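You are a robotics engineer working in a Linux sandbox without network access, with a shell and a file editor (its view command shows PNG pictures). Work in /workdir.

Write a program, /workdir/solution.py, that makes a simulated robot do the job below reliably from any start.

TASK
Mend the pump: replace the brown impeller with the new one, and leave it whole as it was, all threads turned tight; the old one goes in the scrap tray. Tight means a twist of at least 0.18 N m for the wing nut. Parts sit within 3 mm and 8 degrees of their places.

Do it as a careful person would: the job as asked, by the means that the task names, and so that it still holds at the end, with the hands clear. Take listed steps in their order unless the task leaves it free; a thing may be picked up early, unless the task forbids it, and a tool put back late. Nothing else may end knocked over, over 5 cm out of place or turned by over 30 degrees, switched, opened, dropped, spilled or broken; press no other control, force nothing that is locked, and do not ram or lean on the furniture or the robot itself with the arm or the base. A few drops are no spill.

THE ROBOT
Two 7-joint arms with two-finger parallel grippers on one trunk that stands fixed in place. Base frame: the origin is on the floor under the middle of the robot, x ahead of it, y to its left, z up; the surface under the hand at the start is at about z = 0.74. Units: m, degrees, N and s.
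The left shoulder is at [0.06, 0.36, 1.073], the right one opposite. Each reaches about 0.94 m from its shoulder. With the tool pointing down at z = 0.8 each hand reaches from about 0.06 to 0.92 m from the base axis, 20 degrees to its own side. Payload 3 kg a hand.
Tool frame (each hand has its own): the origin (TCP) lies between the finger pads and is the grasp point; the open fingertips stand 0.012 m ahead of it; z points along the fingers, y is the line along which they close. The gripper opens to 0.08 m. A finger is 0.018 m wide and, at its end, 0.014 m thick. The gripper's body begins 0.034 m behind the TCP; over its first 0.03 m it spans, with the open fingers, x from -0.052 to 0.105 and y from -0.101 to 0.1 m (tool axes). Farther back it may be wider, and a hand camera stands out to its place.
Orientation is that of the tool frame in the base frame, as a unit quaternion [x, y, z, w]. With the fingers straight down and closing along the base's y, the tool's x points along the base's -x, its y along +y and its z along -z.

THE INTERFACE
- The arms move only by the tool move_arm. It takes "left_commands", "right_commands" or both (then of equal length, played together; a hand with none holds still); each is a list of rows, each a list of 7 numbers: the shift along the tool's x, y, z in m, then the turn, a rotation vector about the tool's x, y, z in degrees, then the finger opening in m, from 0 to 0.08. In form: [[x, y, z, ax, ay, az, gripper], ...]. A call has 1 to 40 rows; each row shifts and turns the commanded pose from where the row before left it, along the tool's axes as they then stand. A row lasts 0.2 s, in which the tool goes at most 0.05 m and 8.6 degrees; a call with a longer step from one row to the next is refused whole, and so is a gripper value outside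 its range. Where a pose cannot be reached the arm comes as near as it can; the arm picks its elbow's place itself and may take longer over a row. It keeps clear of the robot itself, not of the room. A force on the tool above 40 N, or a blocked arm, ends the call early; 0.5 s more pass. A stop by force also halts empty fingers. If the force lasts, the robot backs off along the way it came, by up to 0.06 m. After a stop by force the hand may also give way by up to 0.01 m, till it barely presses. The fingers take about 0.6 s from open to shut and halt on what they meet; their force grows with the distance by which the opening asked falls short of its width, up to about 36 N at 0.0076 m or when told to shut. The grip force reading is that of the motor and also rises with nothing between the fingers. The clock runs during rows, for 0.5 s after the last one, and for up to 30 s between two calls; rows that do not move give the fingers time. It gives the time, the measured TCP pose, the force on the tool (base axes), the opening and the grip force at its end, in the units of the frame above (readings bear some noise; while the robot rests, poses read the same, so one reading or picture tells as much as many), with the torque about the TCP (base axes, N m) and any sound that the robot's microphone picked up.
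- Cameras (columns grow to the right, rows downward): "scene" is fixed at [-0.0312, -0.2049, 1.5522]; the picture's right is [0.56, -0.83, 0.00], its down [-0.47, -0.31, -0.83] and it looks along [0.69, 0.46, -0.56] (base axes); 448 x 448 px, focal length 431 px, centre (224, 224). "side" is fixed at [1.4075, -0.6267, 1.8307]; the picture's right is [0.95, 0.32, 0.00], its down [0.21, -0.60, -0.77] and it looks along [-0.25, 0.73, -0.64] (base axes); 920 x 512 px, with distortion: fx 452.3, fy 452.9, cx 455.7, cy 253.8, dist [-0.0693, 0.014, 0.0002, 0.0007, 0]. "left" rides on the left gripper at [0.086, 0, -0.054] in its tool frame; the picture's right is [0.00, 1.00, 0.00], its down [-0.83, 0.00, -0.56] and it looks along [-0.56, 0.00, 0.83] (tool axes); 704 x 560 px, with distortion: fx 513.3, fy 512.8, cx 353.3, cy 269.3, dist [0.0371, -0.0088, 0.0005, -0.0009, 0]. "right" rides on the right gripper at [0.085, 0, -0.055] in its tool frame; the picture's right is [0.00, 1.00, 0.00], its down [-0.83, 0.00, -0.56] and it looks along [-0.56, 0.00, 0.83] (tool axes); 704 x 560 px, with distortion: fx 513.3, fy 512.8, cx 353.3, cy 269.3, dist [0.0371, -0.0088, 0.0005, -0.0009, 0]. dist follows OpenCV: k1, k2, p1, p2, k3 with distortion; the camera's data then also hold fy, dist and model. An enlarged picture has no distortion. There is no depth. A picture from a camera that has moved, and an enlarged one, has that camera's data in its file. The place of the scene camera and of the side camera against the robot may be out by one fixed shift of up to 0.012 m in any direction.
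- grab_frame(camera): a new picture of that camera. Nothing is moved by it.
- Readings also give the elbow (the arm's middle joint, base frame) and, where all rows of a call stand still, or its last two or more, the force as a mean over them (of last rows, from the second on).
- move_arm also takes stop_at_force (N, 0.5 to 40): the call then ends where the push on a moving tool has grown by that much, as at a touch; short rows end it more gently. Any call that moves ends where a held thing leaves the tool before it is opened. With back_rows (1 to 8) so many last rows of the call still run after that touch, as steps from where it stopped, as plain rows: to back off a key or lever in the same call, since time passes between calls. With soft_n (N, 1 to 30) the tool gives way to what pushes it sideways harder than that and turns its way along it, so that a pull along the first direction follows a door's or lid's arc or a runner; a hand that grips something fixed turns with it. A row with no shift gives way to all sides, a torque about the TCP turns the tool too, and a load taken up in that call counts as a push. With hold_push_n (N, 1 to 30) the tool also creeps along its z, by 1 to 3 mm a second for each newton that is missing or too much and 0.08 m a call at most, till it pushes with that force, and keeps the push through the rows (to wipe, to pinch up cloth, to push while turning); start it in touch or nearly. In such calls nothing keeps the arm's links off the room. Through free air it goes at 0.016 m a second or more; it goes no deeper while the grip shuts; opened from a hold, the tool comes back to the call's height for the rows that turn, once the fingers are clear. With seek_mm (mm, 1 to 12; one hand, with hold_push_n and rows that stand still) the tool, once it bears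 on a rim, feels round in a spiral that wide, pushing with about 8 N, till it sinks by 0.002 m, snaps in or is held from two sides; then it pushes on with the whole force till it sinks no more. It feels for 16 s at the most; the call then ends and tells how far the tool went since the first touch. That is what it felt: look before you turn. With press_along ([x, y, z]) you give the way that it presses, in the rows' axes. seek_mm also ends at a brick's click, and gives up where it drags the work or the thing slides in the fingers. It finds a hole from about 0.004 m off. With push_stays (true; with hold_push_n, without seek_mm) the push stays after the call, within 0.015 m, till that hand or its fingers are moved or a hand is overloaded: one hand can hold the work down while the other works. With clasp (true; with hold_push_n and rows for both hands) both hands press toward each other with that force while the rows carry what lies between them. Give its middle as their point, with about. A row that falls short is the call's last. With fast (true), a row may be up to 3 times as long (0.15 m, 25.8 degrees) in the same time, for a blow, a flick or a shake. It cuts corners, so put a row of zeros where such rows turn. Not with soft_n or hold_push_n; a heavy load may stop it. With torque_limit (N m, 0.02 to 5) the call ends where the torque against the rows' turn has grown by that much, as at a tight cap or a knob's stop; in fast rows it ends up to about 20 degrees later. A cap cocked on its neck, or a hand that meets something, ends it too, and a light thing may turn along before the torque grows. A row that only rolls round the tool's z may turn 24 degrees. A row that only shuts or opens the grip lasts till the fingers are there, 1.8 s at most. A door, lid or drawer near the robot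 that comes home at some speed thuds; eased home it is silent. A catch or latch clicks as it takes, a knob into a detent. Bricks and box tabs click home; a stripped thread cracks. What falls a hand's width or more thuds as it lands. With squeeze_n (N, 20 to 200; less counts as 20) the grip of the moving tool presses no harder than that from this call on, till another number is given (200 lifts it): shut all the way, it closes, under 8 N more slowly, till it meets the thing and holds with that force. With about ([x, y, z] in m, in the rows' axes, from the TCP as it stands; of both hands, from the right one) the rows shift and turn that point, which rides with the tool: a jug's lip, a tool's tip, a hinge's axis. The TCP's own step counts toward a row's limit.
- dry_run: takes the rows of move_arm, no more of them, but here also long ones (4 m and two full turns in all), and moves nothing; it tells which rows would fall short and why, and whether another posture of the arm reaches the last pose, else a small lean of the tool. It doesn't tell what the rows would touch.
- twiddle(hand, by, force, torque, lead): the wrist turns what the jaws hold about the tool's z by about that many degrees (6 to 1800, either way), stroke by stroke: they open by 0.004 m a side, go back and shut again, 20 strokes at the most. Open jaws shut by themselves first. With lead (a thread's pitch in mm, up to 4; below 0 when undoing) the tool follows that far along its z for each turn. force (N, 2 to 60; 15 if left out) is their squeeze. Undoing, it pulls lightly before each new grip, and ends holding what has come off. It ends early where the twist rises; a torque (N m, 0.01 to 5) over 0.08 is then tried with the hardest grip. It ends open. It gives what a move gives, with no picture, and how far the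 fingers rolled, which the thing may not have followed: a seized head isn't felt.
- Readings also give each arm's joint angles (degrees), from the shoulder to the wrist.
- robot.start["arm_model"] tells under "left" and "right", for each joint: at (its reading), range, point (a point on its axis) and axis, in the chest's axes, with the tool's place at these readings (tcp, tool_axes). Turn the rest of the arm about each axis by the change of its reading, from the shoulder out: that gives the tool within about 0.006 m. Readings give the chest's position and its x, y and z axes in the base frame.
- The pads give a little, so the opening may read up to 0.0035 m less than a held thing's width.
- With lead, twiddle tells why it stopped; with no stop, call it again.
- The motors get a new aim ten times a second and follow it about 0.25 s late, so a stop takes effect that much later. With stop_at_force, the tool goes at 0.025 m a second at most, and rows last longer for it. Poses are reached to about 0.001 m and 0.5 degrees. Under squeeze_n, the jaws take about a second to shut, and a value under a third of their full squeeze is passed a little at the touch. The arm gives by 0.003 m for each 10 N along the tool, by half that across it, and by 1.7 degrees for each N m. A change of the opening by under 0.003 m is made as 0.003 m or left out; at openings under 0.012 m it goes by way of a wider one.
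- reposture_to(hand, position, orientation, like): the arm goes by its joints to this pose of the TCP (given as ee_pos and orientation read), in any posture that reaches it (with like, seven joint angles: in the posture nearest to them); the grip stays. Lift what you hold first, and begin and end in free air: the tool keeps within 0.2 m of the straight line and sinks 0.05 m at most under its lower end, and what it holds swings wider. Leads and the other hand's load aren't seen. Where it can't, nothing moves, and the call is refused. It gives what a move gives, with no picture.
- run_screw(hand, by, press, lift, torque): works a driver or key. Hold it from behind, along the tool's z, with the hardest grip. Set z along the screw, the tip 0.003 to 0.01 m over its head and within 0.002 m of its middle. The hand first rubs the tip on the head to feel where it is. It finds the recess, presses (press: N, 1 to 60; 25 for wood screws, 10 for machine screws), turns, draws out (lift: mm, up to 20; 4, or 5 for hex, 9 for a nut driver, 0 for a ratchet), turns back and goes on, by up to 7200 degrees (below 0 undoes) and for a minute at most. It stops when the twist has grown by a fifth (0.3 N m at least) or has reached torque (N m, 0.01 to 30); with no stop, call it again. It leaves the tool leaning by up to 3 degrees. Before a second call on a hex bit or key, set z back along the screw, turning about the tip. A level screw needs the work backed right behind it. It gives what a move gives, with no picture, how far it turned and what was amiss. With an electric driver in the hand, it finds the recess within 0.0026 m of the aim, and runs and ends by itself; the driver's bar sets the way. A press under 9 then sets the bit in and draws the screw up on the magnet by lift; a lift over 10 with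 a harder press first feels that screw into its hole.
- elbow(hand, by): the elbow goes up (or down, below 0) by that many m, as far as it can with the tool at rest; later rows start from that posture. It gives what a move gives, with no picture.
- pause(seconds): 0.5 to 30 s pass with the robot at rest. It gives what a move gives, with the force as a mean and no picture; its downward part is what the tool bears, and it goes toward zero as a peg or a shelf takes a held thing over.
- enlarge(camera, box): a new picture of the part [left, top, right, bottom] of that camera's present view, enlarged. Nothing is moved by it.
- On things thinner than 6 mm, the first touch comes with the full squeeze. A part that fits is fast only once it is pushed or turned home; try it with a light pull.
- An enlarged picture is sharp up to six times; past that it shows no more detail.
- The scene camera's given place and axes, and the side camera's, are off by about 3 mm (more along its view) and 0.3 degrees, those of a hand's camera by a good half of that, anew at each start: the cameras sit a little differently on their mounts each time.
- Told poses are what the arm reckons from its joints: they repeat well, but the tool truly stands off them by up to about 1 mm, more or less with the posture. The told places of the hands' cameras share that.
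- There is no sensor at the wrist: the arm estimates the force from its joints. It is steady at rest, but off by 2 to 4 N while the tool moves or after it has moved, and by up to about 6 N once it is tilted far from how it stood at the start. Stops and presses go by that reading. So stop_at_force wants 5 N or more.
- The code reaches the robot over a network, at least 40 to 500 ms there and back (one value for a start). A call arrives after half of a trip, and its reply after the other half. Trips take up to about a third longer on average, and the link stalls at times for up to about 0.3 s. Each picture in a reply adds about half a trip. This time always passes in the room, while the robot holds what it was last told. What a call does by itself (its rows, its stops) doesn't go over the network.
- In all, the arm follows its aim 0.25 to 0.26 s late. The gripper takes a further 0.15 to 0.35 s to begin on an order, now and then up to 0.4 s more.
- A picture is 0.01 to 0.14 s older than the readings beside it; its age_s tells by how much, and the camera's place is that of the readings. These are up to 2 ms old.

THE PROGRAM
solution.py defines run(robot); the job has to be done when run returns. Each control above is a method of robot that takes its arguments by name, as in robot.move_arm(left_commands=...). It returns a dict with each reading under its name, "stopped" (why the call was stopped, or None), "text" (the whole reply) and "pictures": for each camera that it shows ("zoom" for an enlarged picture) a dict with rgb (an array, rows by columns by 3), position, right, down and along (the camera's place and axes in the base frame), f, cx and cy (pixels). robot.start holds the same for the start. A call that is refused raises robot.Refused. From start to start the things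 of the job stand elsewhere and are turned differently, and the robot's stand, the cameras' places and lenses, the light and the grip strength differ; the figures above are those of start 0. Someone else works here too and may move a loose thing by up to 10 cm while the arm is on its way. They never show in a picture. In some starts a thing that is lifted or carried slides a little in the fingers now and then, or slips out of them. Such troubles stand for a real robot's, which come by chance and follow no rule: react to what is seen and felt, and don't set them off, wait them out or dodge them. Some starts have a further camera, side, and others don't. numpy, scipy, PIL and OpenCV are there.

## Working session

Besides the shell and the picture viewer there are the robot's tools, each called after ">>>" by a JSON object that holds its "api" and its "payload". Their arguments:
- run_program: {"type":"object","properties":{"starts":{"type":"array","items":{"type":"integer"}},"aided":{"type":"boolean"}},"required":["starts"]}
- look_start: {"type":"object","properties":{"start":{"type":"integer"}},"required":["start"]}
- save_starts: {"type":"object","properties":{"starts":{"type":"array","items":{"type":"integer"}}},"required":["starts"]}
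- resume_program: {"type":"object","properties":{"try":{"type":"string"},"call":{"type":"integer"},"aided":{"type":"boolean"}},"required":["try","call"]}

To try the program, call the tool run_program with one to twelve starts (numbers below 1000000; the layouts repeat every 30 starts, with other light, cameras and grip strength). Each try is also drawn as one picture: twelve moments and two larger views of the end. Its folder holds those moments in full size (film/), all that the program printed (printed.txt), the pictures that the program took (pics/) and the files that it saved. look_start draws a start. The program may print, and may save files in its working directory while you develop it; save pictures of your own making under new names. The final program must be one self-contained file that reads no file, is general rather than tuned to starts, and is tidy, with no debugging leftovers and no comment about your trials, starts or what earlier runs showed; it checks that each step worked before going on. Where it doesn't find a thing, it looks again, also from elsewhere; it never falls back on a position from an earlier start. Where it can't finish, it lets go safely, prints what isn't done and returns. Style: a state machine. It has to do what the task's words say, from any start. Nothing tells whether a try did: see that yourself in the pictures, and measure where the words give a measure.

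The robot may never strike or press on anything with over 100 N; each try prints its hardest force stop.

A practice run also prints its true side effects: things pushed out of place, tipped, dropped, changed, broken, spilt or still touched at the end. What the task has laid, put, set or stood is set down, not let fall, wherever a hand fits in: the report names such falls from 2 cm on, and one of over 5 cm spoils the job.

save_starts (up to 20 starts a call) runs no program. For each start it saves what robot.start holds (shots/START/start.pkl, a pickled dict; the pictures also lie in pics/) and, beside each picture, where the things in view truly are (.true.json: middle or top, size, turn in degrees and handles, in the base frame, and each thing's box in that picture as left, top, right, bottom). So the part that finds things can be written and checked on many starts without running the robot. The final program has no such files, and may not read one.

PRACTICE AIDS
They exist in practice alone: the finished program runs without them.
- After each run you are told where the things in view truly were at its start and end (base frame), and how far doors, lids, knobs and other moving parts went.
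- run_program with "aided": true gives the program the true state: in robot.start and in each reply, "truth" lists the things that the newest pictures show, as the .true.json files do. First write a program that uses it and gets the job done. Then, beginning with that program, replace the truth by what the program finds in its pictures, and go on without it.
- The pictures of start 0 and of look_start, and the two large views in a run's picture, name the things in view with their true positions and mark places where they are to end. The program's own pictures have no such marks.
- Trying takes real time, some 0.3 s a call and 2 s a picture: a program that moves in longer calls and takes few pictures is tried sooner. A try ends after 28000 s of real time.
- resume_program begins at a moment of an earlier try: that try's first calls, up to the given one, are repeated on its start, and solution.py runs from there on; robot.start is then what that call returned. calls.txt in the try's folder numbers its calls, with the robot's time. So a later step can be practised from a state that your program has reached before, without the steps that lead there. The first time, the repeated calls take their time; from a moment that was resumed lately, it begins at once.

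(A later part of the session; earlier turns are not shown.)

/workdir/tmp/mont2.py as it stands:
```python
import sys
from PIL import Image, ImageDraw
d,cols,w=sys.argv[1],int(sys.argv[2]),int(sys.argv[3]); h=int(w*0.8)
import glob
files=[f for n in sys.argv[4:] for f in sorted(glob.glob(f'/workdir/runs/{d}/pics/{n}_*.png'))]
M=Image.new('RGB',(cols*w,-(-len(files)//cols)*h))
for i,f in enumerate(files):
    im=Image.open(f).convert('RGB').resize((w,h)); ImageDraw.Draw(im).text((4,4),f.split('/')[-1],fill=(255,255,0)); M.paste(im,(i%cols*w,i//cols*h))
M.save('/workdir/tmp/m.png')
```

```bash
cd /workdir && sed -n 292,352p src/g_job.py; cat src/z_dev.py; cat build.py
```

```text
                self.search(old)
            elif old.place == 'tray':
                view = self.look_down_on(self.nearer_arm(tray.middle), tray.middle, 0.16)
                if self.sight(view, tray) and self.sight(view, old) and old.place == 'tray':
                    return
            elif able := [arm for arm in self.arms if self.grasp_for(arm, old) is not None]:
                self.pick(max(able, key=lambda arm: min(arm.spare_reach(pose(tray.middle)), 0.03)), old)
            else:
                self.tidy_up(old)
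        raise Trouble('the brown impeller is not in the tray')

    # -- wing nuts

    def in_line_with(self, nut, way):
        """The hand's pose on the wings that leaves most room for turning `way` (+1 undoes), and that room."""
        middle = self.arm.middle_yaw(nut.pose[:3, 3])
        roll = wrap(heading(nut.pose) - middle + 55 * way, 180) - 55 * way
        return upright(*nut.pose[:3, 3], middle + roll), 90 * way - roll

    def straddle(self, nut, way, height):
        """Drops the open fingers over the wings, `height` above the nut's foot. Returns the room for turning."""
        arm = self.arm
        for _ in range(4):
            hand, _ = self.in_line_with(nut, way)
            arm.line(raised(arm.aim, max(0.0, hand[2, 3] + OVER_WINGS - arm.aim[2, 3])))
            arm.roll(arm.roll_of(hand) - arm.roll_of(arm.aim)).line(raised(hand, OVER_WINGS))
            arm.go(arm.aim)
            view = self.look(arm)
            self.sight_pump(view)
            guess = Guess(NUT, nut.pose, spread(0.15, 0.5, 0.5, 12))
            fit([guess], [view], (2.5, 1.5, 0.8), self.bench.others(nut))
            note('wings s%.2f n%d off' % (guess.score, guess.support), (gap(nut.pose, hand)[:2] * 1000).round(1), 'yaw %.1f dz %.2f lift %.1f' % (wrap(heading(guess.pose) - heading(nut.pose)), (guess.pose[2, 3] - nut.pose[2, 3]) * 1000, self.lift_of(nut) * 1000), 'err', (gap(arm.pose, arm.aim)[:3] * 1000).round(1))  # dev
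            if guess.score < 0.65 and guess.support > 40 * guess.score:
                self.sight_seated(nut)
                continue
            if guess.support > 30:
                nut.pose = upright(*nut.pose[:2, 3], guess.pose[2, 3], heading(guess.pose))
            aimed, (hand, stroke) = hand, self.in_line_with(nut, way)
            if distance(hand, aimed) < 0.003 and abs(wrap(heading(hand) - heading(aimed))) < 20:
                if height < SLOT_HEIGHT:
                    arm.settle(raised(hand, OVER_WINGS))
                else:
                    arm.line(raised(hand, OVER_WINGS))
                if arm.lower(OVER_WINGS - height, 0.005) < 0.003:
                    return stroke
                arm.rise(0.01)
                self.sight_seated(nut)
        raise Trouble(f'the fingers do not drop over the wings of {nut.name}')

    def turned_by(self, nut, degrees):
        """Follows the nut along its thread."""
        lift = self.lift_of(nut)
        rise = np.clip(lift + THREAD_PITCH * degrees / 360, 0, THREAD_LENGTH) - lift
        nut.pose = nut.pose @ upright(0, 0, rise, degrees)

    def grip_wings(self, nut, way):
        """Shuts the fingers on the wings. Returns the degrees of the stroke that they can make."""
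        arm = self.arm
        stroke = self.straddle(nut, way, nut.grip_height)
        arm.jaws(0).rest(1).run()
        if not nut.fits_jaws(arm.width):


# ---- development only
import pickle, base64, sys, time, json
DEV = dict(robot=None, calls=0, n=0, log=None, time=0, truth=[])
def note(*a):
    line = '%5.0f #%d ' % (DEV['time'], DEV['calls']) + ' '.join(str(x) for x in a)
    if DEV['log']: DEV['log'].write(line + '\n'); DEV['log'].flush()
    else: print(line)
def where(f): return '(%.1f %.1f %.1f) y%.1f t%.1f' % (*(f[:3, 3] * 1000), heading(f), lean(f))
def shown(tag, view, guess):
    note(tag, *(['none'] if guess is None else [where(guess.pose), 's%.2f o%.2f n%d' % (guess.score, guess.overlap, guess.support)]), 'v%d' % DEV['n'])
    if guess is not None and DEV['log']:
        p = view.edges_of(guess.shape, guess.pose)[0]
        DEV.setdefault('fits', []).append((DEV['n'], tag, view.project(carry(guess.pose, p)).astype(np.float32)))
class Proxy:
    def __init__(s, robot): s.__dict__['r'] = robot
    def __getattr__(s, k):
        v = getattr(s.r, k)
        if k in ('start', 'Refused') or not callable(v): return v
        def call(**kw):
            r = v(**kw); DEV['calls'] += 1; DEV['time'] = r.get('time', DEV['time'])
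            if r.get('truth'): DEV['truth'] = r['truth']
            for l in r['text'].split('\n'):
                if l.startswith('stops so far') and l != DEV.get('stops'): DEV['stops'] = l; note('FORCE', l, k, {a: b for a, b in kw.items() if 'commands' not in a})
                if any(w in l for w in ('sound', 'thud', 'click', 'crack', 'heard')): note('SOUND', l[:150])
            return r
        return call
_look = Arm.look
def look_dev(self, at=None, radius=0.0):
    v = _look(self, at, radius); DEV['n'] += 1
    if DEV['log']:
        DEV.setdefault('views', {})[DEV['n']] = dict(call=DEV['calls'], side=self.side, told=v.told, camera=v.camera, hand=v.hand, focal=v.focal, centre=v.centre, dist=v.dist, width=self.width, tint=v.tint, truth=DEV['truth'], zoom=at is not None)
    return v
Arm.look = look_dev
SHAPES = dict(MOTOR=MOTOR, HOUSING=HOUSING, NUT=NUT, IMPELLER=IMPELLER, TRAY=TRAY)
def plain(job):
    P = job.bench.parts; ix = lambda p: None if p is None else P.index(p)
    return dict(parts=[(p.pose, p.place, p.grip) for p in P], bare=np.packbits(job.bench.bare), board=np.packbits(job.bench.board), main=job.arm.side, home=job.home, task=job.task, tight=[ix(p) for p in job.tight],
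                arms={a.side: dict(reading={k: v for k, v in a.reading.items() if k not in ('pictures', 'truth', 'arm_model')}, mount=a.mount, correction=a.correction, calibrated=a.calibrated, tint=a.tint, aim=a.aim, opening=a.opening, load=ix(a.load), least_width=a.least_width, shoulder=a.shoulder, middle_roll=a.middle_roll, lens={**a.lens, 'rgb': None}) for a in (job.left, job.right)})
def restore(robot, d):
    job = Repair.__new__(Repair); job.bench = Bench(); P = job.bench.parts
    for p, v in zip(P, d['parts']): p.pose, p.place, p.grip = v
    for k in ('bare', 'board'): setattr(job.bench, k, np.unpackbits(d[k])[:job.bench.bare.size].reshape(job.bench.bare.shape) > 0)
    for side, v in d['arms'].items():
        a = Arm.__new__(Arm); a.__dict__.update(v, robot=robot, side=side, queue=[], load=None if v['load'] is None else P[v['load']]); a.lens['rgb'] = np.zeros((560, 704, 3), np.uint8); setattr(job, side, a)
    job.arm = getattr(job, d['main']); job.home = d['home']; job.tight = {P[i] for i in d['tight']}; job.setbacks = 0; job.task = d['task']; job.errors = (Trouble, robot.Refused)
    return job
def dump():
    if DEV['log']: pickle.dump({k: DEV.get(k) for k in ('views', 'fits', 'ckpt')}, open('dev.pkl', 'wb'))
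class Enough(BaseException): pass
def entered(job, state):
    note('=====', state)
    DEV.setdefault('ckpt', {})[DEV['calls']] = (state, plain(job)); dump()
    if state == STOP_AT: raise Enough()
def run(robot):
    DEV['log'] = open('log.txt', 'w'); px = Proxy(robot)
    import builtins
    globals()['print'] = lambda *a: (builtins.print(*a), note('PRINT', *a))
    try:
        if RESUME:
            DEV['calls'], state, d = pickle.loads(base64.b64decode(RESUME)); job = restore(px, d)
            EXTRA(job, state)
        else: EXTRA(Repair(px), 'survey')
    except Enough: pass
    finally: dump()
def EXTRA(job, state): job.work(state)
import sys,glob,re,pickle,base64,argparse
p=argparse.ArgumentParser(); p.add_argument('--final',action='store_true'); p.add_argument('--stop'); p.add_argument('--resume',nargs=2); p.add_argument('--extra'); p.add_argument('--out',default='/workdir/solution.py'); a=p.parse_args()
s=''.join(open(f).read() for f in sorted(glob.glob('/workdir/src/[0a-y]_*.py')))
if a.final:
    s=''.join(l for l in s.splitlines(True) if not l.rstrip().endswith('# dev'))
else:
    s+=open('/workdir/src/z_dev.py').read()+'STOP_AT = %r\n'%a.stop
    r=None
    if a.resume:
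        c=pickle.load(open('/workdir/runs/%s/dev.pkl'%a.resume[0],'rb'))['ckpt']; k=int(a.resume[1]); r=base64.b64encode(pickle.dumps((k,*c[k]))).decode(); print('resume',k,c[k][0])
    s+='RESUME = %r\n'%r
    if a.extra: s+=open(a.extra).read()
compile(s,'solution.py','exec'); open(a.out,'w').write(s); print(len(s.splitlines()),'lines')
```

```bash
cd /workdir && python3 tmp/mont2.py 050_start100 4 400 004 006 009 011 013 016 020 021 023 025 035 036
```

```text
(no output)
```

View /workdir/tmp/m.png

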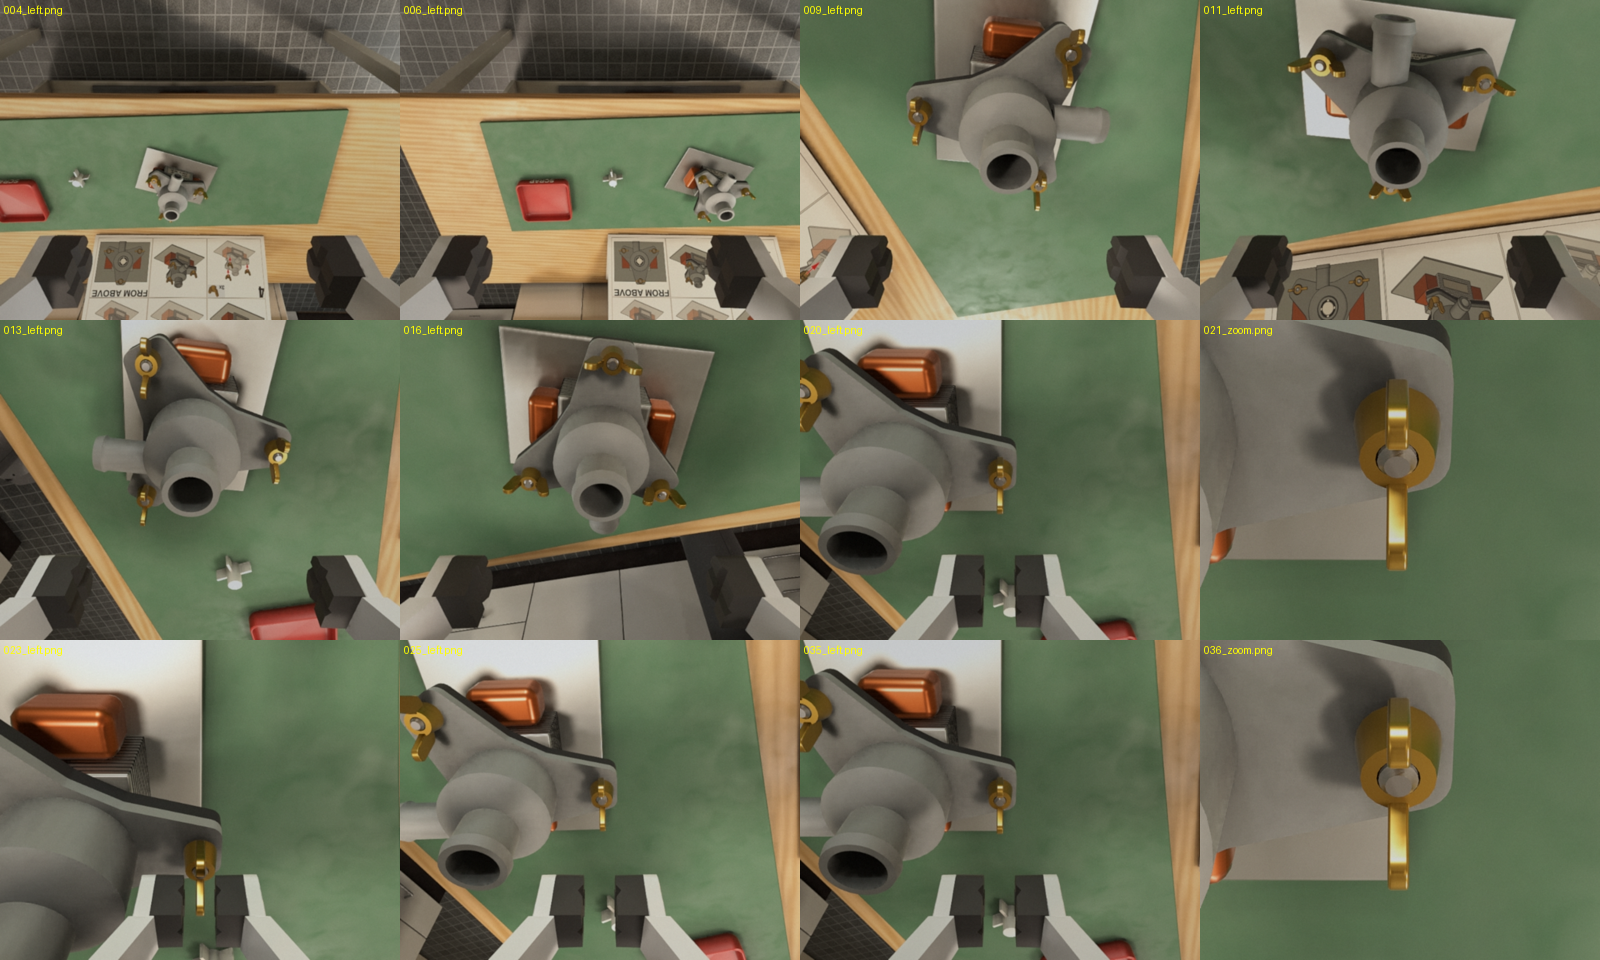

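```bash
cd /workdir && python3 build.py --stop take_off_housing && cat src/c_view.py
```

```text
2398 lines


# ---------------------------------------------------------------- pictures

def camera_pose(picture):
    axes = np.array([picture['right'], picture['down'], picture['along']]).T
    return pose(picture['position'], Rotation.from_matrix(axes).as_matrix())


class Camera:
    """A lens at its told pose, moved by the correction found for its mount."""

    def __init__(self, picture, told, correction):
        self.told, self.camera = told, told @ correction
        self.focal = np.array([picture['f'], picture.get('fy', picture['f'])])
        self.centre = np.array([picture['cx'], picture['cy']]) - PIXEL_MIDDLE
        self.dist = np.array(picture.get('dist', np.zeros(5)), float)
        self.size = np.array(np.shape(picture['rgb'])[1::-1])

    @property
    def eye(self):
        return self.camera[:3, 3]

    def local(self, points):
        return (np.asarray(points) - self.eye) @ self.camera[:3, :3]

    def project(self, points):
        q = self.local(points)
        x, y = np.clip(np.moveaxis(q[..., :2] / np.maximum(q[..., 2:], 1e-3), -1, 0), -1.5, 1.5)
        k1, k2, p1, p2, k3 = self.dist
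        r = x * x + y * y
        gain = 1 + r * (k1 + r * (k2 + r * k3))
        bent = np.stack([x * gain + 2 * p1 * x * y + p2 * (r + 2 * x * x),
                         y * gain + 2 * p2 * x * y + p1 * (r + 2 * y * y)], -1)
        return bent * self.focal + self.centre

    def on_level(self, pixels, z):
        """Where the pixels' rays meet the level z."""
        matrix = np.array([[self.focal[0], 0, self.centre[0]], [0, self.focal[1], self.centre[1]], [0, 0, 1]])
        flat = cv2.undistortPoints(np.asarray(pixels, float).reshape(-1, 1, 2), matrix, self.dist)[:, 0]
        rays = np.c_[flat, np.ones(len(flat))] @ self.camera[:3, :3].T
        return self.eye + rays * ((z - self.eye[2]) / np.minimum(rays[:, 2], -1e-3))[:, None]

    def holds(self, pixels, margin=0):
        return ((pixels >= margin) & (pixels <= self.size - 1 - margin)).all(-1)

    def silhouette(self, shape, frame, size=None, origin=0, zoom=1):
        mask = np.zeros((self.size if size is None else size)[::-1], np.uint8)
        corners = carry(frame, np.vstack([corners for corners, _ in shape.bodies]))
        if self.local(corners)[:, 2].max() > 0.02:
            pixels = np.round((self.project(corners) - origin) * zoom * 8).astype(np.int32)
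            for body in np.split(pixels, np.cumsum([len(corners) for corners, _ in shape.bodies])[:-1]):
                cv2.fillConvexPoly(mask, cv2.convexHull(body), 1, shift=3)
        return mask


def chroma(rgb):
    """Log ratios of red and of blue to green."""
    level = np.log(cv2.GaussianBlur(np.asarray(rgb, np.float32), (0, 0), 1) + 4)
    return level[..., [0, 2]] - level[..., [1]]


def board_tint(rgb):
    """The chroma of the green board in this picture, or None if it shows too little of it."""
    ratios = chroma(rgb)
    green = (ratios[..., 0] < -0.1) & (ratios[..., 1] < -0.05) & (ratios[..., 1] > -0.6)
    return np.median(ratios[green], axis=0) if green.mean() > 0.1 else None


class View(Camera):
    """A picture of a hand camera, with the hand's pose and the fingers that stand in it."""

    def __init__(self, picture, correction, hand, blockers, tint):
        super().__init__(picture, camera_pose(picture), correction)
        self.rgb, self.hand, self.blockers, self.tint = np.asarray(picture['rgb']), hand, blockers, tint
        self.tone = cv2.GaussianBlur(np.sqrt(self.rgb.astype(np.float32) / 255 + 0.02), (0, 0), 0.9)

    def from_hand(self):
        """The same picture with the hand's frame as the world."""
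        view, back = copy.copy(self), inverse(self.hand)
        view.told, view.camera, view.hand = back @ self.told, back @ self.camera, np.eye(4)
        view.blockers = [(shape, back @ frame, grow) for shape, frame, grow in self.blockers]
        return view

    @cached_property
    def colours(self):
        """Masks of the colours, judged against the board's green so that a cast doesn't matter."""
        red, blue = np.moveaxis(chroma(self.rgb) - self.tint, -1, 0)
        green = (abs(red) < 0.12) & (abs(blue) < 0.11)
        return {'green': green,
                'pale': (blue > 0.09) & (red < 0.6) & ~green,
                'brass': (blue < -0.33) & (red < 0.85),
                'brown': (red > 0.25) & (red < 0.85) & (blue < 0.2),
                'red': (red > 0.7) & (blue > -0.15)}

    def covered(self, others=(), margin=3):
        """The pixels taken up by the fingers and by `others`."""
        mask = np.zeros(self.size[::-1], np.uint8)
        for shape, frame, _ in [*self.blockers, *others]:
            mask |= self.silhouette(shape, frame)
        return cv2.dilate(mask, np.ones((2 * margin + 1,) * 2, np.uint8)) > 0

    def sample(self, image, points):
        """The image's values at the points, and which of them the picture holds."""
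        pixels = self.project(points)
        inside = self.holds(pixels, 1) & (self.local(points)[..., 2] > 0.02)
        columns, rows = np.moveaxis(np.clip(np.round(pixels), 0, self.size - 1).astype(int), -1, 0)
        return image[rows, columns], inside

    def hidden(self, points, others=()):
        """Which points lie behind the fingers or behind the (shape, pose, margin) of `others`."""
        covered = np.zeros(len(points), bool)
        for shape, frame, grow in [*self.blockers, *others]:
            back = inverse(frame)
            covered |= shape.hides(carry(back, self.eye), carry(back, points), grow)
        return covered

    def edges_of(self, shape, frame, others=()):
        """The edge points of a part that this picture can show, in the part's frame."""
        eye = carry(inverse(frame), self.eye)
        points, tangents, weights = shape.outline(eye)
        placed = carry(frame, points)
        keep = self.holds(self.project(placed), 3) & (self.local(placed)[:, 2] > 0.02)
        keep[keep] = ~shape.hides(eye, points[keep])
        keep[keep] = ~self.hidden(placed[keep], others)
        return points[keep], tangents[keep], weights[keep]

    def normals(self, points, tangents):
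        """Unit normals in the picture of edges in space, and how broadside they are seen."""
        run = self.project(points + tangents * MM) - self.project(points)
        broadside = np.linalg.norm(run, axis=1) * self.local(points)[:, 2] / (self.focal[0] * MM)
        return unit(run[:, ::-1] * [-1, 1]), np.minimum(broadside, 1)

    def steps_near(self, pixels, normals, reach, count=4):
        """The offsets and strengths of the clearest colour steps along each normal."""
        stride = max(1.0, reach / 24)
        offsets = np.arange(-np.ceil(reach / stride) - 2, np.ceil(reach / stride) + 3) * stride
        line = pixels[:, None] + normals[:, None] * offsets[:, None]
        profile = 0
        for aside in (-1.5, 0, 1.5):
            at = (line + aside * (normals[:, ::-1] * [-1, 1])[:, None]).astype(np.float32)
            profile = profile + cv2.remap(self.tone, at[..., 0], at[..., 1], cv2.INTER_LINEAR,
                                          borderMode=cv2.BORDER_REPLICATE)
        slope = np.linalg.norm(profile[:, 2:] - profile[:, :-2], axis=2) / (6 * stride)
        before, here, after = slope[:, :-2], slope[:, 1:-1], slope[:, 2:]
        peaks = np.where((here > before) & (here >= after), here, 0)
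        place = offsets[2:-2] + stride * 0.5 * (before - after) / np.minimum(before + after - 2 * here, -1e-9)
        best = np.argsort(-peaks, axis=1)[:, :count]
        strength = np.take_along_axis(peaks, best, 1) ** 2
        return np.take_along_axis(place, best, 1), strength / (strength + CLEAR_STEP ** 2)


class Guess:
    """A part's pose under adjustment, tied to `prior` with the standard deviations `sigma`."""

    def __init__(self, shape, frame, sigma, prior=None):
        self.shape, self.pose, self.sigma = shape, frame.copy(), sigma
        self.prior = (frame if prior is None else prior).copy()
        self.score = self.support = self.overlap = 0.0


class Match:
    """The edge points of one part in one picture, with the colour steps found near them."""

    def __init__(self, view, guess, others, reach):
        self.view, self.guess = view, guess
        self.points, tangents, self.weights = view.edges_of(guess.shape, guess.pose, others)
        if len(self.points):
            placed = carry(guess.pose, self.points)
            self.pixels = view.project(placed)
            self.normals, broadside = view.normals(placed, tangents @ guess.pose[:3, :3].T)
            self.weights = self.weights * broadside
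            self.scale = view.focal[0] / np.median(view.local(placed)[:, 2])
            self.offsets, self.strengths = view.steps_near(self.pixels, self.normals, max(4, reach * self.scale))

    def misses(self, blur):
        """For each point: how far its edge lies from it (m), and how sure that edge is."""
        moved = ((self.view.project(carry(self.guess.pose, self.points)) - self.pixels) * self.normals).sum(1)
        errors = (self.offsets - moved[:, None]) / self.scale
        blur = max(blur, 0.8 / self.scale)
        likely = self.strengths * np.exp(-0.5 * np.minimum((errors / blur) ** 2, 60))
        total = likely.sum(1) + 1e-12
        return (likely * errors).sum(1) / total, likely.max(1), blur

    def slopes(self):
        """How the points move along their normals with a step of the part, and of the camera."""
        placed = carry(self.guess.pose, self.points)
        q = self.view.local(placed)
        across = np.c_[self.normals, -(self.normals * q[:, :2]).sum(1) / q[:, 2]]
        across *= (self.view.focal[0] / self.scale / q[:, 2])[:, None]
        push = across @ self.view.camera[:3, :3].T
        return (np.c_[push, np.cross(placed - self.guess.pose[:3, 3], push)],
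                -np.c_[across, np.cross(q, across)])


def fit(guesses, views, reaches=(4, 2, 1, 0.6), others=(), mount=None):
    """Moves the guesses till their edges lie on those in the pictures.

    `reaches` are the search widths in mm, round by round. With `mount`, a Guess of the camera's
    correction, that is adjusted too. Each guess gets the share of its edges found (score) and
    their amount (support).
    """
    unknowns = list(guesses) + ([mount] if mount else [])
    matches = []
    for reach in reaches:
        matches = []
        for view in views:
            for guess in guesses:
                around = [(g.shape, g.pose, -0.2 * MM) for g in guesses if g is not guess]
                matches.append(Match(view, guess, around + list(others), reach * MM))
        matches = [m for m in matches if len(m.points)]
        for blur in np.array([0.5, 0.4, 0.3, 0.25]) * reach * MM:
            weight = np.concatenate([1 / g.sigma ** 2 for g in unknowns])
            matrix = np.diag(weight)
            pull = weight * np.concatenate([gap(g.prior, g.pose) for g in unknowns])
            for match in matches:
                errors, likely, width = match.misses(blur)
                slopes = np.zeros((len(errors), len(weight)))
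                first = 6 * guesses.index(match.guess)
                slopes[:, first:first + 6], of_camera = match.slopes()
                if mount:
                    slopes[:, -6:] = of_camera
                trust = match.weights * likely / (likely + 0.15) / (EDGE_DOUBT * width) ** 2
                matrix += slopes.T @ (slopes * trust[:, None])
                pull += slopes.T @ (errors * trust)
            for guess, step in zip(unknowns, np.linalg.solve(matrix, pull).reshape(-1, 6)):
                guess.pose = nudged(guess.pose, step)
            if mount:
                for view in views:
                    view.camera = view.told @ mount.pose
    for guess in guesses:
        own = [m for m in matches if m.guess is guess]
        guess.support = float(sum(m.weights @ m.misses(0.3 * MM)[1] for m in own))
        guess.score = guess.support / max(sum(m.weights.sum() for m in own), 1.0)


def overlaps(view, shape, evidence, frames, slack):
    """Slides each pose sideways, by `slack` at most, to where its silhouette best covers the evidence.

    The poses lie close together. Returns (overlap, pose) pairs; an overlap of 1 is a perfect one.
    """
    middle = carry(frames[0], shape.middle)
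    scale = view.focal[0] / max(view.local(middle)[2], 0.03)
    zoom = min(1.0, 30 / (shape.radius * scale))
    half, play = int(1.6 * shape.radius * scale * zoom) + 3, int(slack * scale * zoom)
    centre = view.project(middle)
    origin = centre - (half + play) / zoom
    warp = np.array([[zoom, 0, -zoom * origin[0]], [0, zoom, -zoom * origin[1]]])
    window = cv2.warpAffine(cv2.blur(evidence, (int(1 / zoom) | 1,) * 2), warp, (2 * (half + play) + 1,) * 2)
    found = []
    for frame in frames:
        inside = view.silhouette(shape, frame, np.full(2, 2 * half + 1), centre - half / zoom, zoom)
        ring = cv2.dilate(inside, np.ones((9, 9), np.uint8)) - inside
        template = (inside / max(inside.sum(), 1) - ring / max(ring.sum(), 1)).astype(np.float32)
        _, best, _, at = cv2.minMaxLoc(cv2.matchTemplate(window, template, cv2.TM_CCORR))
        before, after = view.on_level([centre, centre + (np.array(at) - play) / zoom], middle[2])
        found.append((best, pose(after - before) @ frame))
    return found


def colour_share(view, guess, colour, others):
    """How much of what the picture can show of the part has the part's colour."""
    visible = (view.silhouette(guess.shape, guess.pose) > 0) & ~view.covered(others, 0)
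    return float(view.colours[colour][visible].sum() / max(visible.sum(), 1))


def best_fit(view, shape, frames, sigma, rounds, others):
    """The best Guess out of many starting poses. Each round has its reaches and the number of guesses that go on."""
    guesses = [Guess(shape, frame, sigma) for frame in frames]
    for reaches, keep in rounds:
        for guess in guesses:
            fit([guess], [view], reaches, others)
        guesses = sorted(guesses, key=lambda guess: -guess.score)[:keep]
    return guesses[0]


def locate(view, shape, evidence, groups, sigma, others=(), tries=3):
    """The best Guess for a part, starting from groups of rough poses; None if nothing is like it."""
    slack, reaches = (0.05, (8, 5, 3, 2, 1)) if shape.radius > 0.05 else (0.012, (3, 2, 1, 0.6))
    rough = [pair for frames in groups for pair in overlaps(view, shape, evidence, frames, slack)]
    rough.sort(key=lambda pair: -pair[0])
    guesses = []
    for overlap, frame in rough[:tries]:
        if overlap > 0.15:
            guess = Guess(shape, frame, sigma)
            fit([guess], [view], reaches, others)
            guess.overlap = overlaps(view, shape, evidence, [guess.pose], 0)[0][0]
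            guesses.append(guess)
    return max(guesses, key=lambda guess: (guess.support > 20, guess.score + 0.5 * guess.overlap), default=None)
```

>>> {"api": "run_program", "payload": {"starts": [100], "aided": true}}

```text
start 100: the program ran to its end; ended at 440 s after 248 calls; force stops 0; side effects: none; picture: runs/051_start100/film.png
truly, at the start (base frame, m): drain pump motor middle [0.726, 0.207, 0.784], turned -109.0 degrees; impeller middle [0.721, 0.006, 0.762], turned 101.0 degrees; pump housing middle [0.725, 0.207, 0.832], turned -109.0 degrees; wing nut middle [0.773, 0.19, 0.817], turned -109.0 degrees; wing nut middle [0.71, 0.261, 0.817], turned -109.0 degrees; wing nut middle [0.68, 0.174, 0.817], turned -109.0 degrees; scrap tray top [0.781, -0.141, 0.754], turned -88.0 degrees; scrap tray middle [0.781, -0.141, 0.761], turned -88.0 degrees; green parts board middle [0.731, 0.148, 0.745], turned -88.0 degrees
truly, at the end (base frame, m): drain pump motor middle [0.725, 0.206, 0.784], turned -109.0 degrees; impeller middle [0.721, 0.006, 0.762], turned 101.0 degrees; pump housing middle [0.725, 0.207, 0.832], turned -109.0 degrees; wing nut middle [0.651, 0.029, 0.76], turned 46.0 degrees; wing nut middle [0.77, 0.39, 0.76], turned 47.0 degrees; wing nut middle [0.75, 0.46, 0.76], turned 23.0 degrees; scrap tray top [0.781, -0.141, 0.754], turned -88.0 degrees; green parts board middle [0.731, 0.148, 0.745], turned -88.0 degrees; drain pump leaflet middle [1.01, 0.208, 0.873], turned -91.0 degrees
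```

```bash
cd /workdir && cp tmp/final_050.py solution.py && cut -c1-190 runs/051_start100/log.txt | head -90; grep -n "CLEAR_STEP\|EDGE_DOUBT" src/*.py | head
```

```text
    0 #0 ===== survey
    6 #3 spot motor (720.4 206.4 749.9) y-109.5 t0.2 s0.62 o0.83 n397 v1
    6 #3 spot scrap tray (775.9 -142.8 750.7) y2.9 t0.1 s0.67 o0.40 n56 v1
    6 #3 spot new impeller (720.5 5.2 749.6) y10.6 t0.3 s0.65 o0.83 n128 v1
   10 #5 spot motor (725.6 206.6 745.2) y-109.8 t0.3 s0.61 o0.80 n424 v2
   10 #5 spot scrap tray (778.0 -140.7 748.2) y1.7 t0.1 s0.55 o0.85 n66 v2
   10 #5 spot new impeller (720.3 4.4 749.9) y11.4 t0.3 s0.69 o0.78 n124 v2
   10 #5 ===== calibrate
   22 #13 calibrate (721.1 207.2 750.0) y-109.5 t0.1 s0.69 o0.00 n1479 v6
   22 #13 mount left (0.5 -0.1 -3.7) y0.0 t0.2 [0.21 0.   0.03]
   22 #13 ===== draw_pump_near
   22 #13 ===== take_off_nuts
   24 #14 elbow left [-30.2, 48.5, 55.2, 92.4, -43.8, 62.8, -155.9] [-0.5, 33.8, 15.8, 94.6, -10.7, 53.0, -173.7] [ 0.1  0.1 -0.2]
   27 #16 pump (721.5 207.4 750.2) y-109.4 t0.0 s0.78 o0.00 n317 v7
   27 #17 seated wing nut 1 (772.5 189.4 807.2) y-109.5 t0.3 s0.89 o0.00 n135 v8
   27 #17   on seat (-0.0 0.0 -0.0) y-0.0 t0.3
   30 #19 pump (721.3 207.2 750.2) y-109.4 t0.1 s0.81 o0.00 n210 v9
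   30 #19 wings s0.75 n117 off [-0.2 -0. ] yaw 0.0 dz -0.07 lift -0.0 err [-0.2 -0.1 -0.5]
   30 #19 settle [-0.1  0.   0.4] [ 0.1  0.1 -0.2]
   37 #24 pump (721.2 207.0 750.4) y-109.4 t0.1 s0.85 o0.00 n220 v10
   37 #24 wings s0.84 n132 off [-0.  -0.3] yaw -0.2 dz 0.08 lift -0.0 err [ 0.1  0.3 -0. ]
   45 #28 pump (721.3 207.4 750.6) y-109.3 t0.2 s0.75 o0.00 n267 v11
   45 #28 wings s0.77 n120 off [0.  0.6] yaw -0.4 dz -0.10 lift 0.4 err [ 0.3  0.3 -0.4]
   53 #32 pump (721.5 207.2 750.3) y-109.2 t0.2 s0.75 o0.00 n269 v12
   53 #32 wings s0.76 n128 off [ 0.1 -0.2] yaw 1.0 dz -0.03 lift 0.8 err [ 0.5  0.1 -0.4]
   60 #36 pump (721.4 207.0 750.2) y-109.2 t0.2 s0.75 o0.00 n270 v13
   60 #36 wings s0.74 n118 off [-0.  -0.2] yaw 0.3 dz 0.07 lift 1.3 err [-0.2  0.3  0.1]
   68 #40 pump (721.4 207.0 750.2) y-109.2 t0.2 s0.75 o0.00 n268 v14
   68 #40 wings s0.75 n119 off [-0.  0.] yaw -0.2 dz -0.00 lift 1.8 err [ 0.   0.2 -0.1]
   76 #44 pump (721.3 207.1 750.5) y-109.3 t0.2 s0.75 o0.00 n272 v15
   76 #44 wings s0.77 n124 off [-0.1  0. ] yaw -0.0 dz -0.03 lift 2.3 err [ 0.2  0.6 -0.5]
   83 #48 pump (721.4 207.3 750.1) y-109.3 t0.2 s0.75 o0.00 n270 v16
   83 #48 wings s0.77 n122 off [0.1 0.3] yaw 0.1 dz -0.00 lift 2.8 err [ 0.2 -0.3 -0. ]
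   91 #52 pump (721.3 207.1 750.3) y-109.3 t0.2 s0.74 o0.00 n269 v17
   91 #52 wings s0.76 n122 off [-0.1 -0.3] yaw -0.4 dz 0.00 lift 3.3 err [0.5 0.4 0.3]
   98 #56 pump (721.4 207.3 750.5) y-109.3 t0.2 s0.74 o0.00 n269 v18
   98 #56 wings s0.76 n120 off [0.1 0.2] yaw -0.0 dz -0.02 lift 3.8 err [-0.2 -0.2  0.3]
  106 #60 pump (721.4 207.1 750.4) y-109.3 t0.2 s0.74 o0.00 n273 v19
  106 #60 wings s0.76 n120 off [-0.1 -0.1] yaw -0.6 dz -0.01 lift 4.3 err [-0.2  0.1 -0.1]
  113 #64 pump (721.3 207.4 750.7) y-109.2 t0.2 s0.74 o0.00 n275 v20
  113 #64 wings s0.77 n122 off [-0.1  0.2] yaw 0.0 dz 0.02 lift 4.8 err [-0.1  0.3 -0. ]
  121 #68 pump (721.5 206.9 750.1) y-109.2 t0.2 s0.74 o0.00 n277 v21
  121 #68 wings s0.75 n119 off [ 0.2 -0.4] yaw 0.0 dz 0.02 lift 5.3 err [-0.   0.2  0.1]
  128 #72 pump (721.3 207.2 750.5) y-109.3 t0.2 s0.75 o0.00 n278 v22
  128 #72 wings s0.77 n123 off [-0.2  0.3] yaw 0.1 dz -0.02 lift 5.8 err [0.3 0.1 0.2]
  136 #76 pump (721.4 207.1 750.1) y-109.3 t0.2 s0.75 o0.00 n280 v23
  136 #76 wings s0.77 n129 off [ 0.1 -0.1] yaw 4.2 dz 0.01 lift 6.0 err [-0.1 -0.2  0.1]
  137 #77 settle [-0.  -0.1  0.4] [-0.   0.1  0.2]
  141 #80 nut pull 2.4 [-0.1  1.8  1.6]
  143 #81 nut pull 6.7 [1.1 0.8 0.2]
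  148 #85 load wing nut 1 (-0.5 -0.2 -25.0) y-180.0 t0.5 s0.89 o0.00 n72 v25
  148 #85   grip moved [-0.87 -0.43  0.11] [-0.1  0.6 -0.2]
  152 #87 set down wing nut 1 short 0.6 [-0.3  0.5  4.9] 0.0025 (650.0 30.0 750.0) y45.9 t0.0
  154 #88 ===== take_off_nuts
  158 #90 pump (721.1 207.2 750.3) y-109.4 t0.2 s0.76 o0.00 n395 v26
  158 #91 seated wing nut 2 (709.5 260.1 807.2) y-109.7 t0.3 s0.92 o0.00 n155 v27
  158 #91   on seat (0.0 0.0 0.0) y-0.3 t0.2
  162 #93 pump (721.4 207.7 750.5) y-109.5 t0.3 s0.78 o0.00 n319 v28
  162 #93 wings s0.77 n120 off [0.1 0.1] yaw 0.3 dz -0.09 lift 0.0 err [-0.7 -0.5  0.1]
  166 #96 settle [-0.1 -0.6 -0.5] [ 0.   0.  -0.3]
  173 #101 pump (721.5 207.1 750.5) y-109.3 t0.1 s0.65 o0.00 n237 v29
  173 #101 wings s0.80 n130 off [ 0.  -0.2] yaw -0.0 dz 0.12 lift 0.0 err [-0.9 -0.6  0.2]
  181 #105 pump (721.0 207.6 750.5) y-109.4 t0.3 s0.74 o0.00 n252 v30
  181 #105 wings s0.72 n115 off [-0.6  0.2] yaw 8.3 dz -0.22 lift 0.5 err [-0.8 -0.4  0.2]
  189 #109 pump (721.2 207.8 750.4) y-109.4 t0.3 s0.76 o0.00 n256 v31
  189 #109 wings s0.76 n119 off [0.2 0.1] yaw 0.3 dz -0.04 lift 0.7 err [-0.8 -0.6  0.7]
  198 #113 pump (721.2 207.6 750.4) y-109.3 t0.3 s0.76 o0.00 n260 v32
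  198 #113 wings s0.75 n118 off [-0.1 -0.2] yaw 0.6 dz 0.02 lift 1.2 err [-1.3 -0.8  0.4]
  206 #117 pump (721.1 207.4 750.7) y-109.4 t0.3 s0.76 o0.00 n258 v33
  206 #117 wings s0.77 n119 off [ 0.  -0.2] yaw 1.4 dz -0.03 lift 1.7 err [-1.1 -0.8  0.3]
  213 #121 pump (721.3 207.5 750.6) y-109.3 t0.3 s0.74 o0.00 n256 v34
  213 #121 wings s0.76 n119 off [0.1 0.1] yaw 0.5 dz 0.03 lift 2.2 err [-1.1 -0.8  0.5]
  222 #125 pump (721.4 207.8 750.4) y-109.3 t0.3 s0.75 o0.00 n258 v35
  222 #125 wings s0.78 n122 off [0.1 0.3] yaw 0.7 dz -0.06 lift 2.7 err [-0.9 -0.5  0.5]
  230 #129 pump (720.9 207.7 750.5) y-109.3 t0.3 s0.75 o0.00 n259 v36
  230 #129 wings s0.77 n122 off [-0.5 -0.1] yaw 1.0 dz 0.02 lift 3.2 err [-1.1 -0.6 -0.1]
  239 #133 pump (721.2 207.7 750.4) y-109.3 t0.3 s0.73 o0.00 n255 v37
  239 #133 wings s0.78 n122 off [ 0.2 -0. ] yaw 0.7 dz 0.03 lift 3.7 err [-0.9 -0.6  0.8]
  248 #137 pump (721.1 207.5 750.5) y-109.3 t0.3 s0.74 o0.00 n259 v38
  248 #137 wings s0.75 n118 off [-0.  -0.2] yaw 0.7 dz -0.02 lift 4.2 err [-0.9 -1.1  0.3]
  255 #141 pump (721.0 207.6 750.4) y-109.3 t0.3 s0.75 o0.00 n267 v39
  255 #141 wings s0.80 n133 off [-0.1  0.1] yaw 1.8 dz 0.03 lift 4.7 err [-0.7 -0.8  0.9]
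  262 #145 pump (721.0 207.5 750.4) y-109.3 t0.3 s0.75 o0.00 n267 v40
  262 #145 wings s0.76 n119 off [-0.  -0.1] yaw 0.3 dz 0.01 lift 5.2 err [-0.8 -0.7 -0.2]
  270 #149 pump (721.1 207.4 750.4) y-109.3 t0.3 s0.75 o0.00 n268 v41
  270 #149 wings s0.76 n121 off [ 0.  -0.1] yaw 1.1 dz -0.03 lift 5.7 err [-0.5 -0.3  0.2]
  278 #153 pump (721.1 207.8 750.4) y-109.3 t0.3 s0.75 o0.00 n269 v42
  278 #153 wings s0.79 n130 off [0.  0.4] yaw 3.1 dz -0.03 lift 6.0 err [-0.9 -0.7  0.3]
  279 #154 settle [ 0.1 -0.1 -0.1] [ 0.1 -0.1  0.2]
  284 #157 nut pull 2.3 [0.7 1.3 0.4]
src/a_geom.py:13:CLEAR_STEP = 0.010     # a change of tone per pixel that counts as an edge
src/a_geom.py:14:EDGE_DOUBT = 2.0       # doubt in an edge point, as a multiple of the matching blur
src/c_view.py:150:        return np.take_along_axis(place, best, 1), strength / (strength + CLEAR_STEP ** 2)
src/c_view.py:223:                trust = match.weights * likely / (likely + 0.15) / (EDGE_DOUBT * width) ** 2
```

```bash
cd /workdir && for d in runs/04[239]_start* runs/051_start100; do python3 - $d <<'E'
import sys,re
d=sys.argv[1]
s=[(float(m[1]),int(m[2])) for m in re.finditer(r'#\d+ pump \(.*? s([\d.]+) o[\d.]+ n(\d+)',open(d+'/log.txt').read())]
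w=[(float(m[1]),int(m[2])) for m in re.finditer(r'wings s([\d.]+) n(\d+)',open(d+'/log.txt').read())]
import numpy as np
if s and w: print(d, 'pump score min/5%/med', np.percentile([a for a,b in s],[0,5,50]).round(2),'support',np.percentile([b for a,b in s],[0,5,50]).round(0),'wings',np.percentile([a for a,b in w],[0,5,50]).round(2), np.percentile([b for a,b in w],[0,5,50]).round(0))
E
done
```

```text
runs/042_start14 pump score min/5%/med [0.27 0.72 0.78] support [138. 195. 258.] wings [0.52 0.79 0.83] [ 86. 124. 133.]
runs/042_start16 pump score min/5%/med [0.71 0.77 0.83] support [198. 213. 254.] wings [0.54 0.76 0.8 ] [ 88. 124. 130.]
runs/042_start17 pump score min/5%/med [0.63 0.65 0.75] support [142. 180. 246.] wings [0.7  0.77 0.82] [ 45.  58. 132.]
runs/042_start18 pump score min/5%/med [0.65 0.69 0.79] support [141. 158. 255.] wings [0.75 0.77 0.81] [ 10.  27. 132.]
runs/042_start19 pump score min/5%/med [0.63 0.7  0.78] support [133. 193. 249.] wings [0.51 0.73 0.8 ] [ 22. 119. 130.]
runs/043_start16 pump score min/5%/med [0.66 0.71 0.79] support [129. 188. 262.] wings [0.48 0.77 0.81] [ 44. 117. 129.]
runs/043_start35 pump score min/5%/med [0.65 0.67 0.75] support [129. 172. 242.] wings [0.47 0.74 0.81] [ 41.  59. 128.]
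runs/043_start43 pump score min/5%/med [0.65 0.68 0.79] support [127. 162. 242.] wings [0.61 0.75 0.82] [ 25.  37. 130.]
runs/043_start45 pump score min/5%/med [0.63 0.69 0.76] support [130. 159. 245.] wings [0.56 0.74 0.83] [ 48. 106. 132.]
runs/049_start50 pump score min/5%/med [0.66 0.72 0.81] support [128. 197. 258.] wings [0.59 0.81 0.84] [ 93. 126. 138.]
runs/049_start51 pump score min/5%/med [0.63 0.71 0.78] support [133. 174. 255.] wings [0.46 0.76 0.8 ] [ 17. 112. 128.]
runs/049_start54 pump score min/5%/med [0.63 0.71 0.81] support [141. 171. 239.] wings [0.44 0.8  0.85] [ 18.  39. 139.]
runs/049_start55 pump score min/5%/med [0.59 0.62 0.75] support [126. 163. 220.] wings [0.45 0.72 0.8 ] [ 34.  46. 124.]
runs/049_start56 pump score min/5%/med [0.65 0.66 0.79] support [131. 164. 248.] wings [0.51 0.78 0.83] [ 15.  40. 132.]
runs/049_start58 pump score min/5%/med [0.4  0.69 0.79] support [115. 167. 270.] wings [0.46 0.78 0.84] [ 24.  66. 135.]
runs/051_start100 pump score min/5%/med [0.65 0.73 0.75] support [174. 179. 258.] wings [0.72 0.74 0.77] [ 55.  66. 119.]
```

```bash
cd /workdir && cat runs/050_start100/pics/020_left.json | cut -c1-900; echo; cat runs/050_start100/pics/021_zoom.json | cut -c1-900; echo; ls runs/051_start100/pics | head -30; ls shots | head -40; cat devv.py | head -60
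```

```text
{"position": [0.7999, 0.2697, 0.9364], "right": [0.9443, -0.3293, 0.0011], "down": [-0.2722, -0.7786, 0.5654], "along": [-0.1852, -0.5342, -0.8248], "f": 513.3, "cx": 353.3, "cy": 269.3, "fy": 512.8, "dist": [0.0371, -0.0088, 0.0005, -0.0009, 0], "model": "radial", "age_s": 0.043}

{"position": [0.7999, 0.2697, 0.9364], "right": [0.9442, -0.3293, 0.0012], "down": [-0.2722, -0.7786, 0.5654], "along": [-0.1851, -0.5343, -0.8248], "f": 1731.7, "cx": 351.1, "cy": 205.2, "age_s": 0.056}

000_left.json
000_left.png
000_right.json
000_right.png
000_scene.json
000_scene.png
000_side.json
000_side.png
004_left.json
004_left.png
006_left.json
006_left.png
009_left.json
009_left.png
011_left.json
011_left.png
013_left.json
013_left.png
016_left.json
016_left.png
020_left.json
020_left.png
021_zoom.json
021_zoom.png
023_left.json
023_left.png
029_left.json
029_left.png
035_left.json
035_left.png
0
1
10
11
12
13
14
15
16
17
18
19
2
3
4
5
6
7
8
9
import json,glob,os,sys; sys.path.insert(0,"/workdir")
for f in ('src/a_geom.py','src/b_parts.py','src/c_view.py'): exec(open('/workdir/'+f).read())
MOUNT=pose((0.0853,0,-0.0553),np.array([[0,1,0],[-np.cos(np.radians(34)),0,-np.sin(np.radians(34))],[-np.sin(np.radians(34)),0,np.cos(np.radians(34))]]).T)
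def loadv(n,corr=np.eye(4),width=None,grow=2.5):
    d=json.load(open('/workdir/runs/'+n+'.json')); d['rgb']=cv2.imread('/workdir/runs/'+n+'.png')[:,:,::-1].copy()
    v=View(d,corr); v.name=n; v.meta=d
    w=width if width is not None else d.get('width',0.08)
    v.tool=v.told@np.linalg.inv(MOUNT); v.width=w
    v.blockers=[(FINGER,v.tool@upright(0,0,0,a)@pose((0,w/2,0)),grow*MM) for a in (0,180)]
    return v
def truth(n):
    t=json.load(open('/workdir/runs/'+n+'.true.json')); return t['things'] if isinstance(t,dict) else t
def draw(view,items,scale=1,crop=None,others=()):
    im=np.clip(255*(view.rgb[:,:,::-1]/255.)**0.75,0,255).astype(np.uint8)
    im=cv2.resize(im,None,fx=scale,fy=scale,interpolation=cv2.INTER_CUBIC); allp=[]
    for sh,fr in items:
        p,t,w=view.edges_of(sh,fr,[(s2,f2,-0.2*MM) for s2,f2 in items if f2 is not fr]+list(others))
        px=(view.project(carry(fr,p))+0.5)*scale-0.5; allp.append(px)
        for q in px: cv2.circle(im,(int(round(q[0]*16)),int(round(q[1]*16))),14,(0,0,255),-1,cv2.LINE_AA,4)
    if crop and sum(map(len,allp)):
        a=np.vstack(allp); lo=np.maximum(a.min(0)-crop,0).astype(int); hi=(a.max(0)+crop).astype(int); im=im[lo[1]:hi[1],lo[0]:hi[0]]
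    return im
def show(ims,cols=3,w=620,out='/workdir/tmp/m.png'):
    import mont; mont.mont(ims,out,cols,w)
def pp(f): return '(%.2f %.2f %.2f) yaw %.2f tilt %.2f'%(*(f[:3,3]*1000),heading(f),lean(f))
def pg(f): g=gap(f,np.eye(4)); return '%s mm %s deg'%((g[:3]*1000).round(2),np.degrees(g[3:]).round(3))
from scipy.spatial import cKDTree
def refine_shape(d,free,sets,reaches=(3,2,1.5,1,1,0.7,0.7,0.5),sig=2.0):
    """sets: list of (builder, [views], Guess-like pose, sigma, others(list of builder, same pose))"""
    d=dict(d); G=[Guess(None,p,s) for b,v,p,s,o in sets]; d0=dict(d)
    for reach in reaches:
        built={}; der={}
        for b in {s[0] for s in sets}|{x for s in sets for x in s[4]}:
            built[b]=b(d); der[b]=[]
            for k in free:
                for e in (0.003,-0.003,0.0003):
                    r=b({**d,k:d[k]+e}).rows
                    if len(r)==len(built[b].rows): break
                der[b].append((r[:,:3]-built[b].rows[:,:3])/e)
            der[b]=np.stack(der[b],-1)
        ms=[]
        for g,(b,vs,p,s,o) in zip(G,sets):
            g.shape=built[b]; tree=cKDTree(g.shape.rows[:,:3])
            for v in vs:
                m=Match(v,g,[(built[x],g.pose,-0.2*MM) for x in o],reach*MM)
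                if len(m.points): m.der=der[b][tree.query(m.points)[1]]; ms.append(m)
        n=6*len(G)+len(free)
        for blur in np.array([0.5,0.4,0.3,0.25])*reach*MM:
            w=np.concatenate([1/g.sigma**2 for g in G]+[np.full(len(free),1/sig**2)])
            A=np.diag(w); b_=w*np.concatenate([gap(g.prior,g.pose) for g in G]+[[d0[k]-d[k] for k in free]])
            for m in ms:
                e,l,wd=m.misses(blur); J=np.zeros((len(e),n)); i=6*G.index(m.guess); so,_=m.slopes(); J[:,i:i+6]=so
                J[:,6*len(G):]=np.einsum('ni,nik->nk',so[:,:3]@m.guess.pose[:3,:3],m.der)
                t=m.weights*l/(l+0.15)/(EDGE_DOUBT*wd)**2; A+=J.T@(J*t[:,None]); b_+=J.T@(e*t)
            x=np.linalg.solve(A,b_)
            for i,g in enumerate(G): g.pose=nudged(g.pose,x[6*i:6*i+6])
            dx=x[6*len(G):]
            for k,v in zip(free,dx): d[k]+=v
            for m in ms: m.points=m.points+m.der@dx
    sd=np.sqrt(np.diag(np.linalg.inv(A)))[6*len(G):]
```

>>> {"api": "save_starts", "payload": {"starts": [100]}}

```text
shots/100: start.pkl, pics/000_scene.true.json, pics/000_right.true.json, pics/000_left.true.json, pics/000_side.true.json
```

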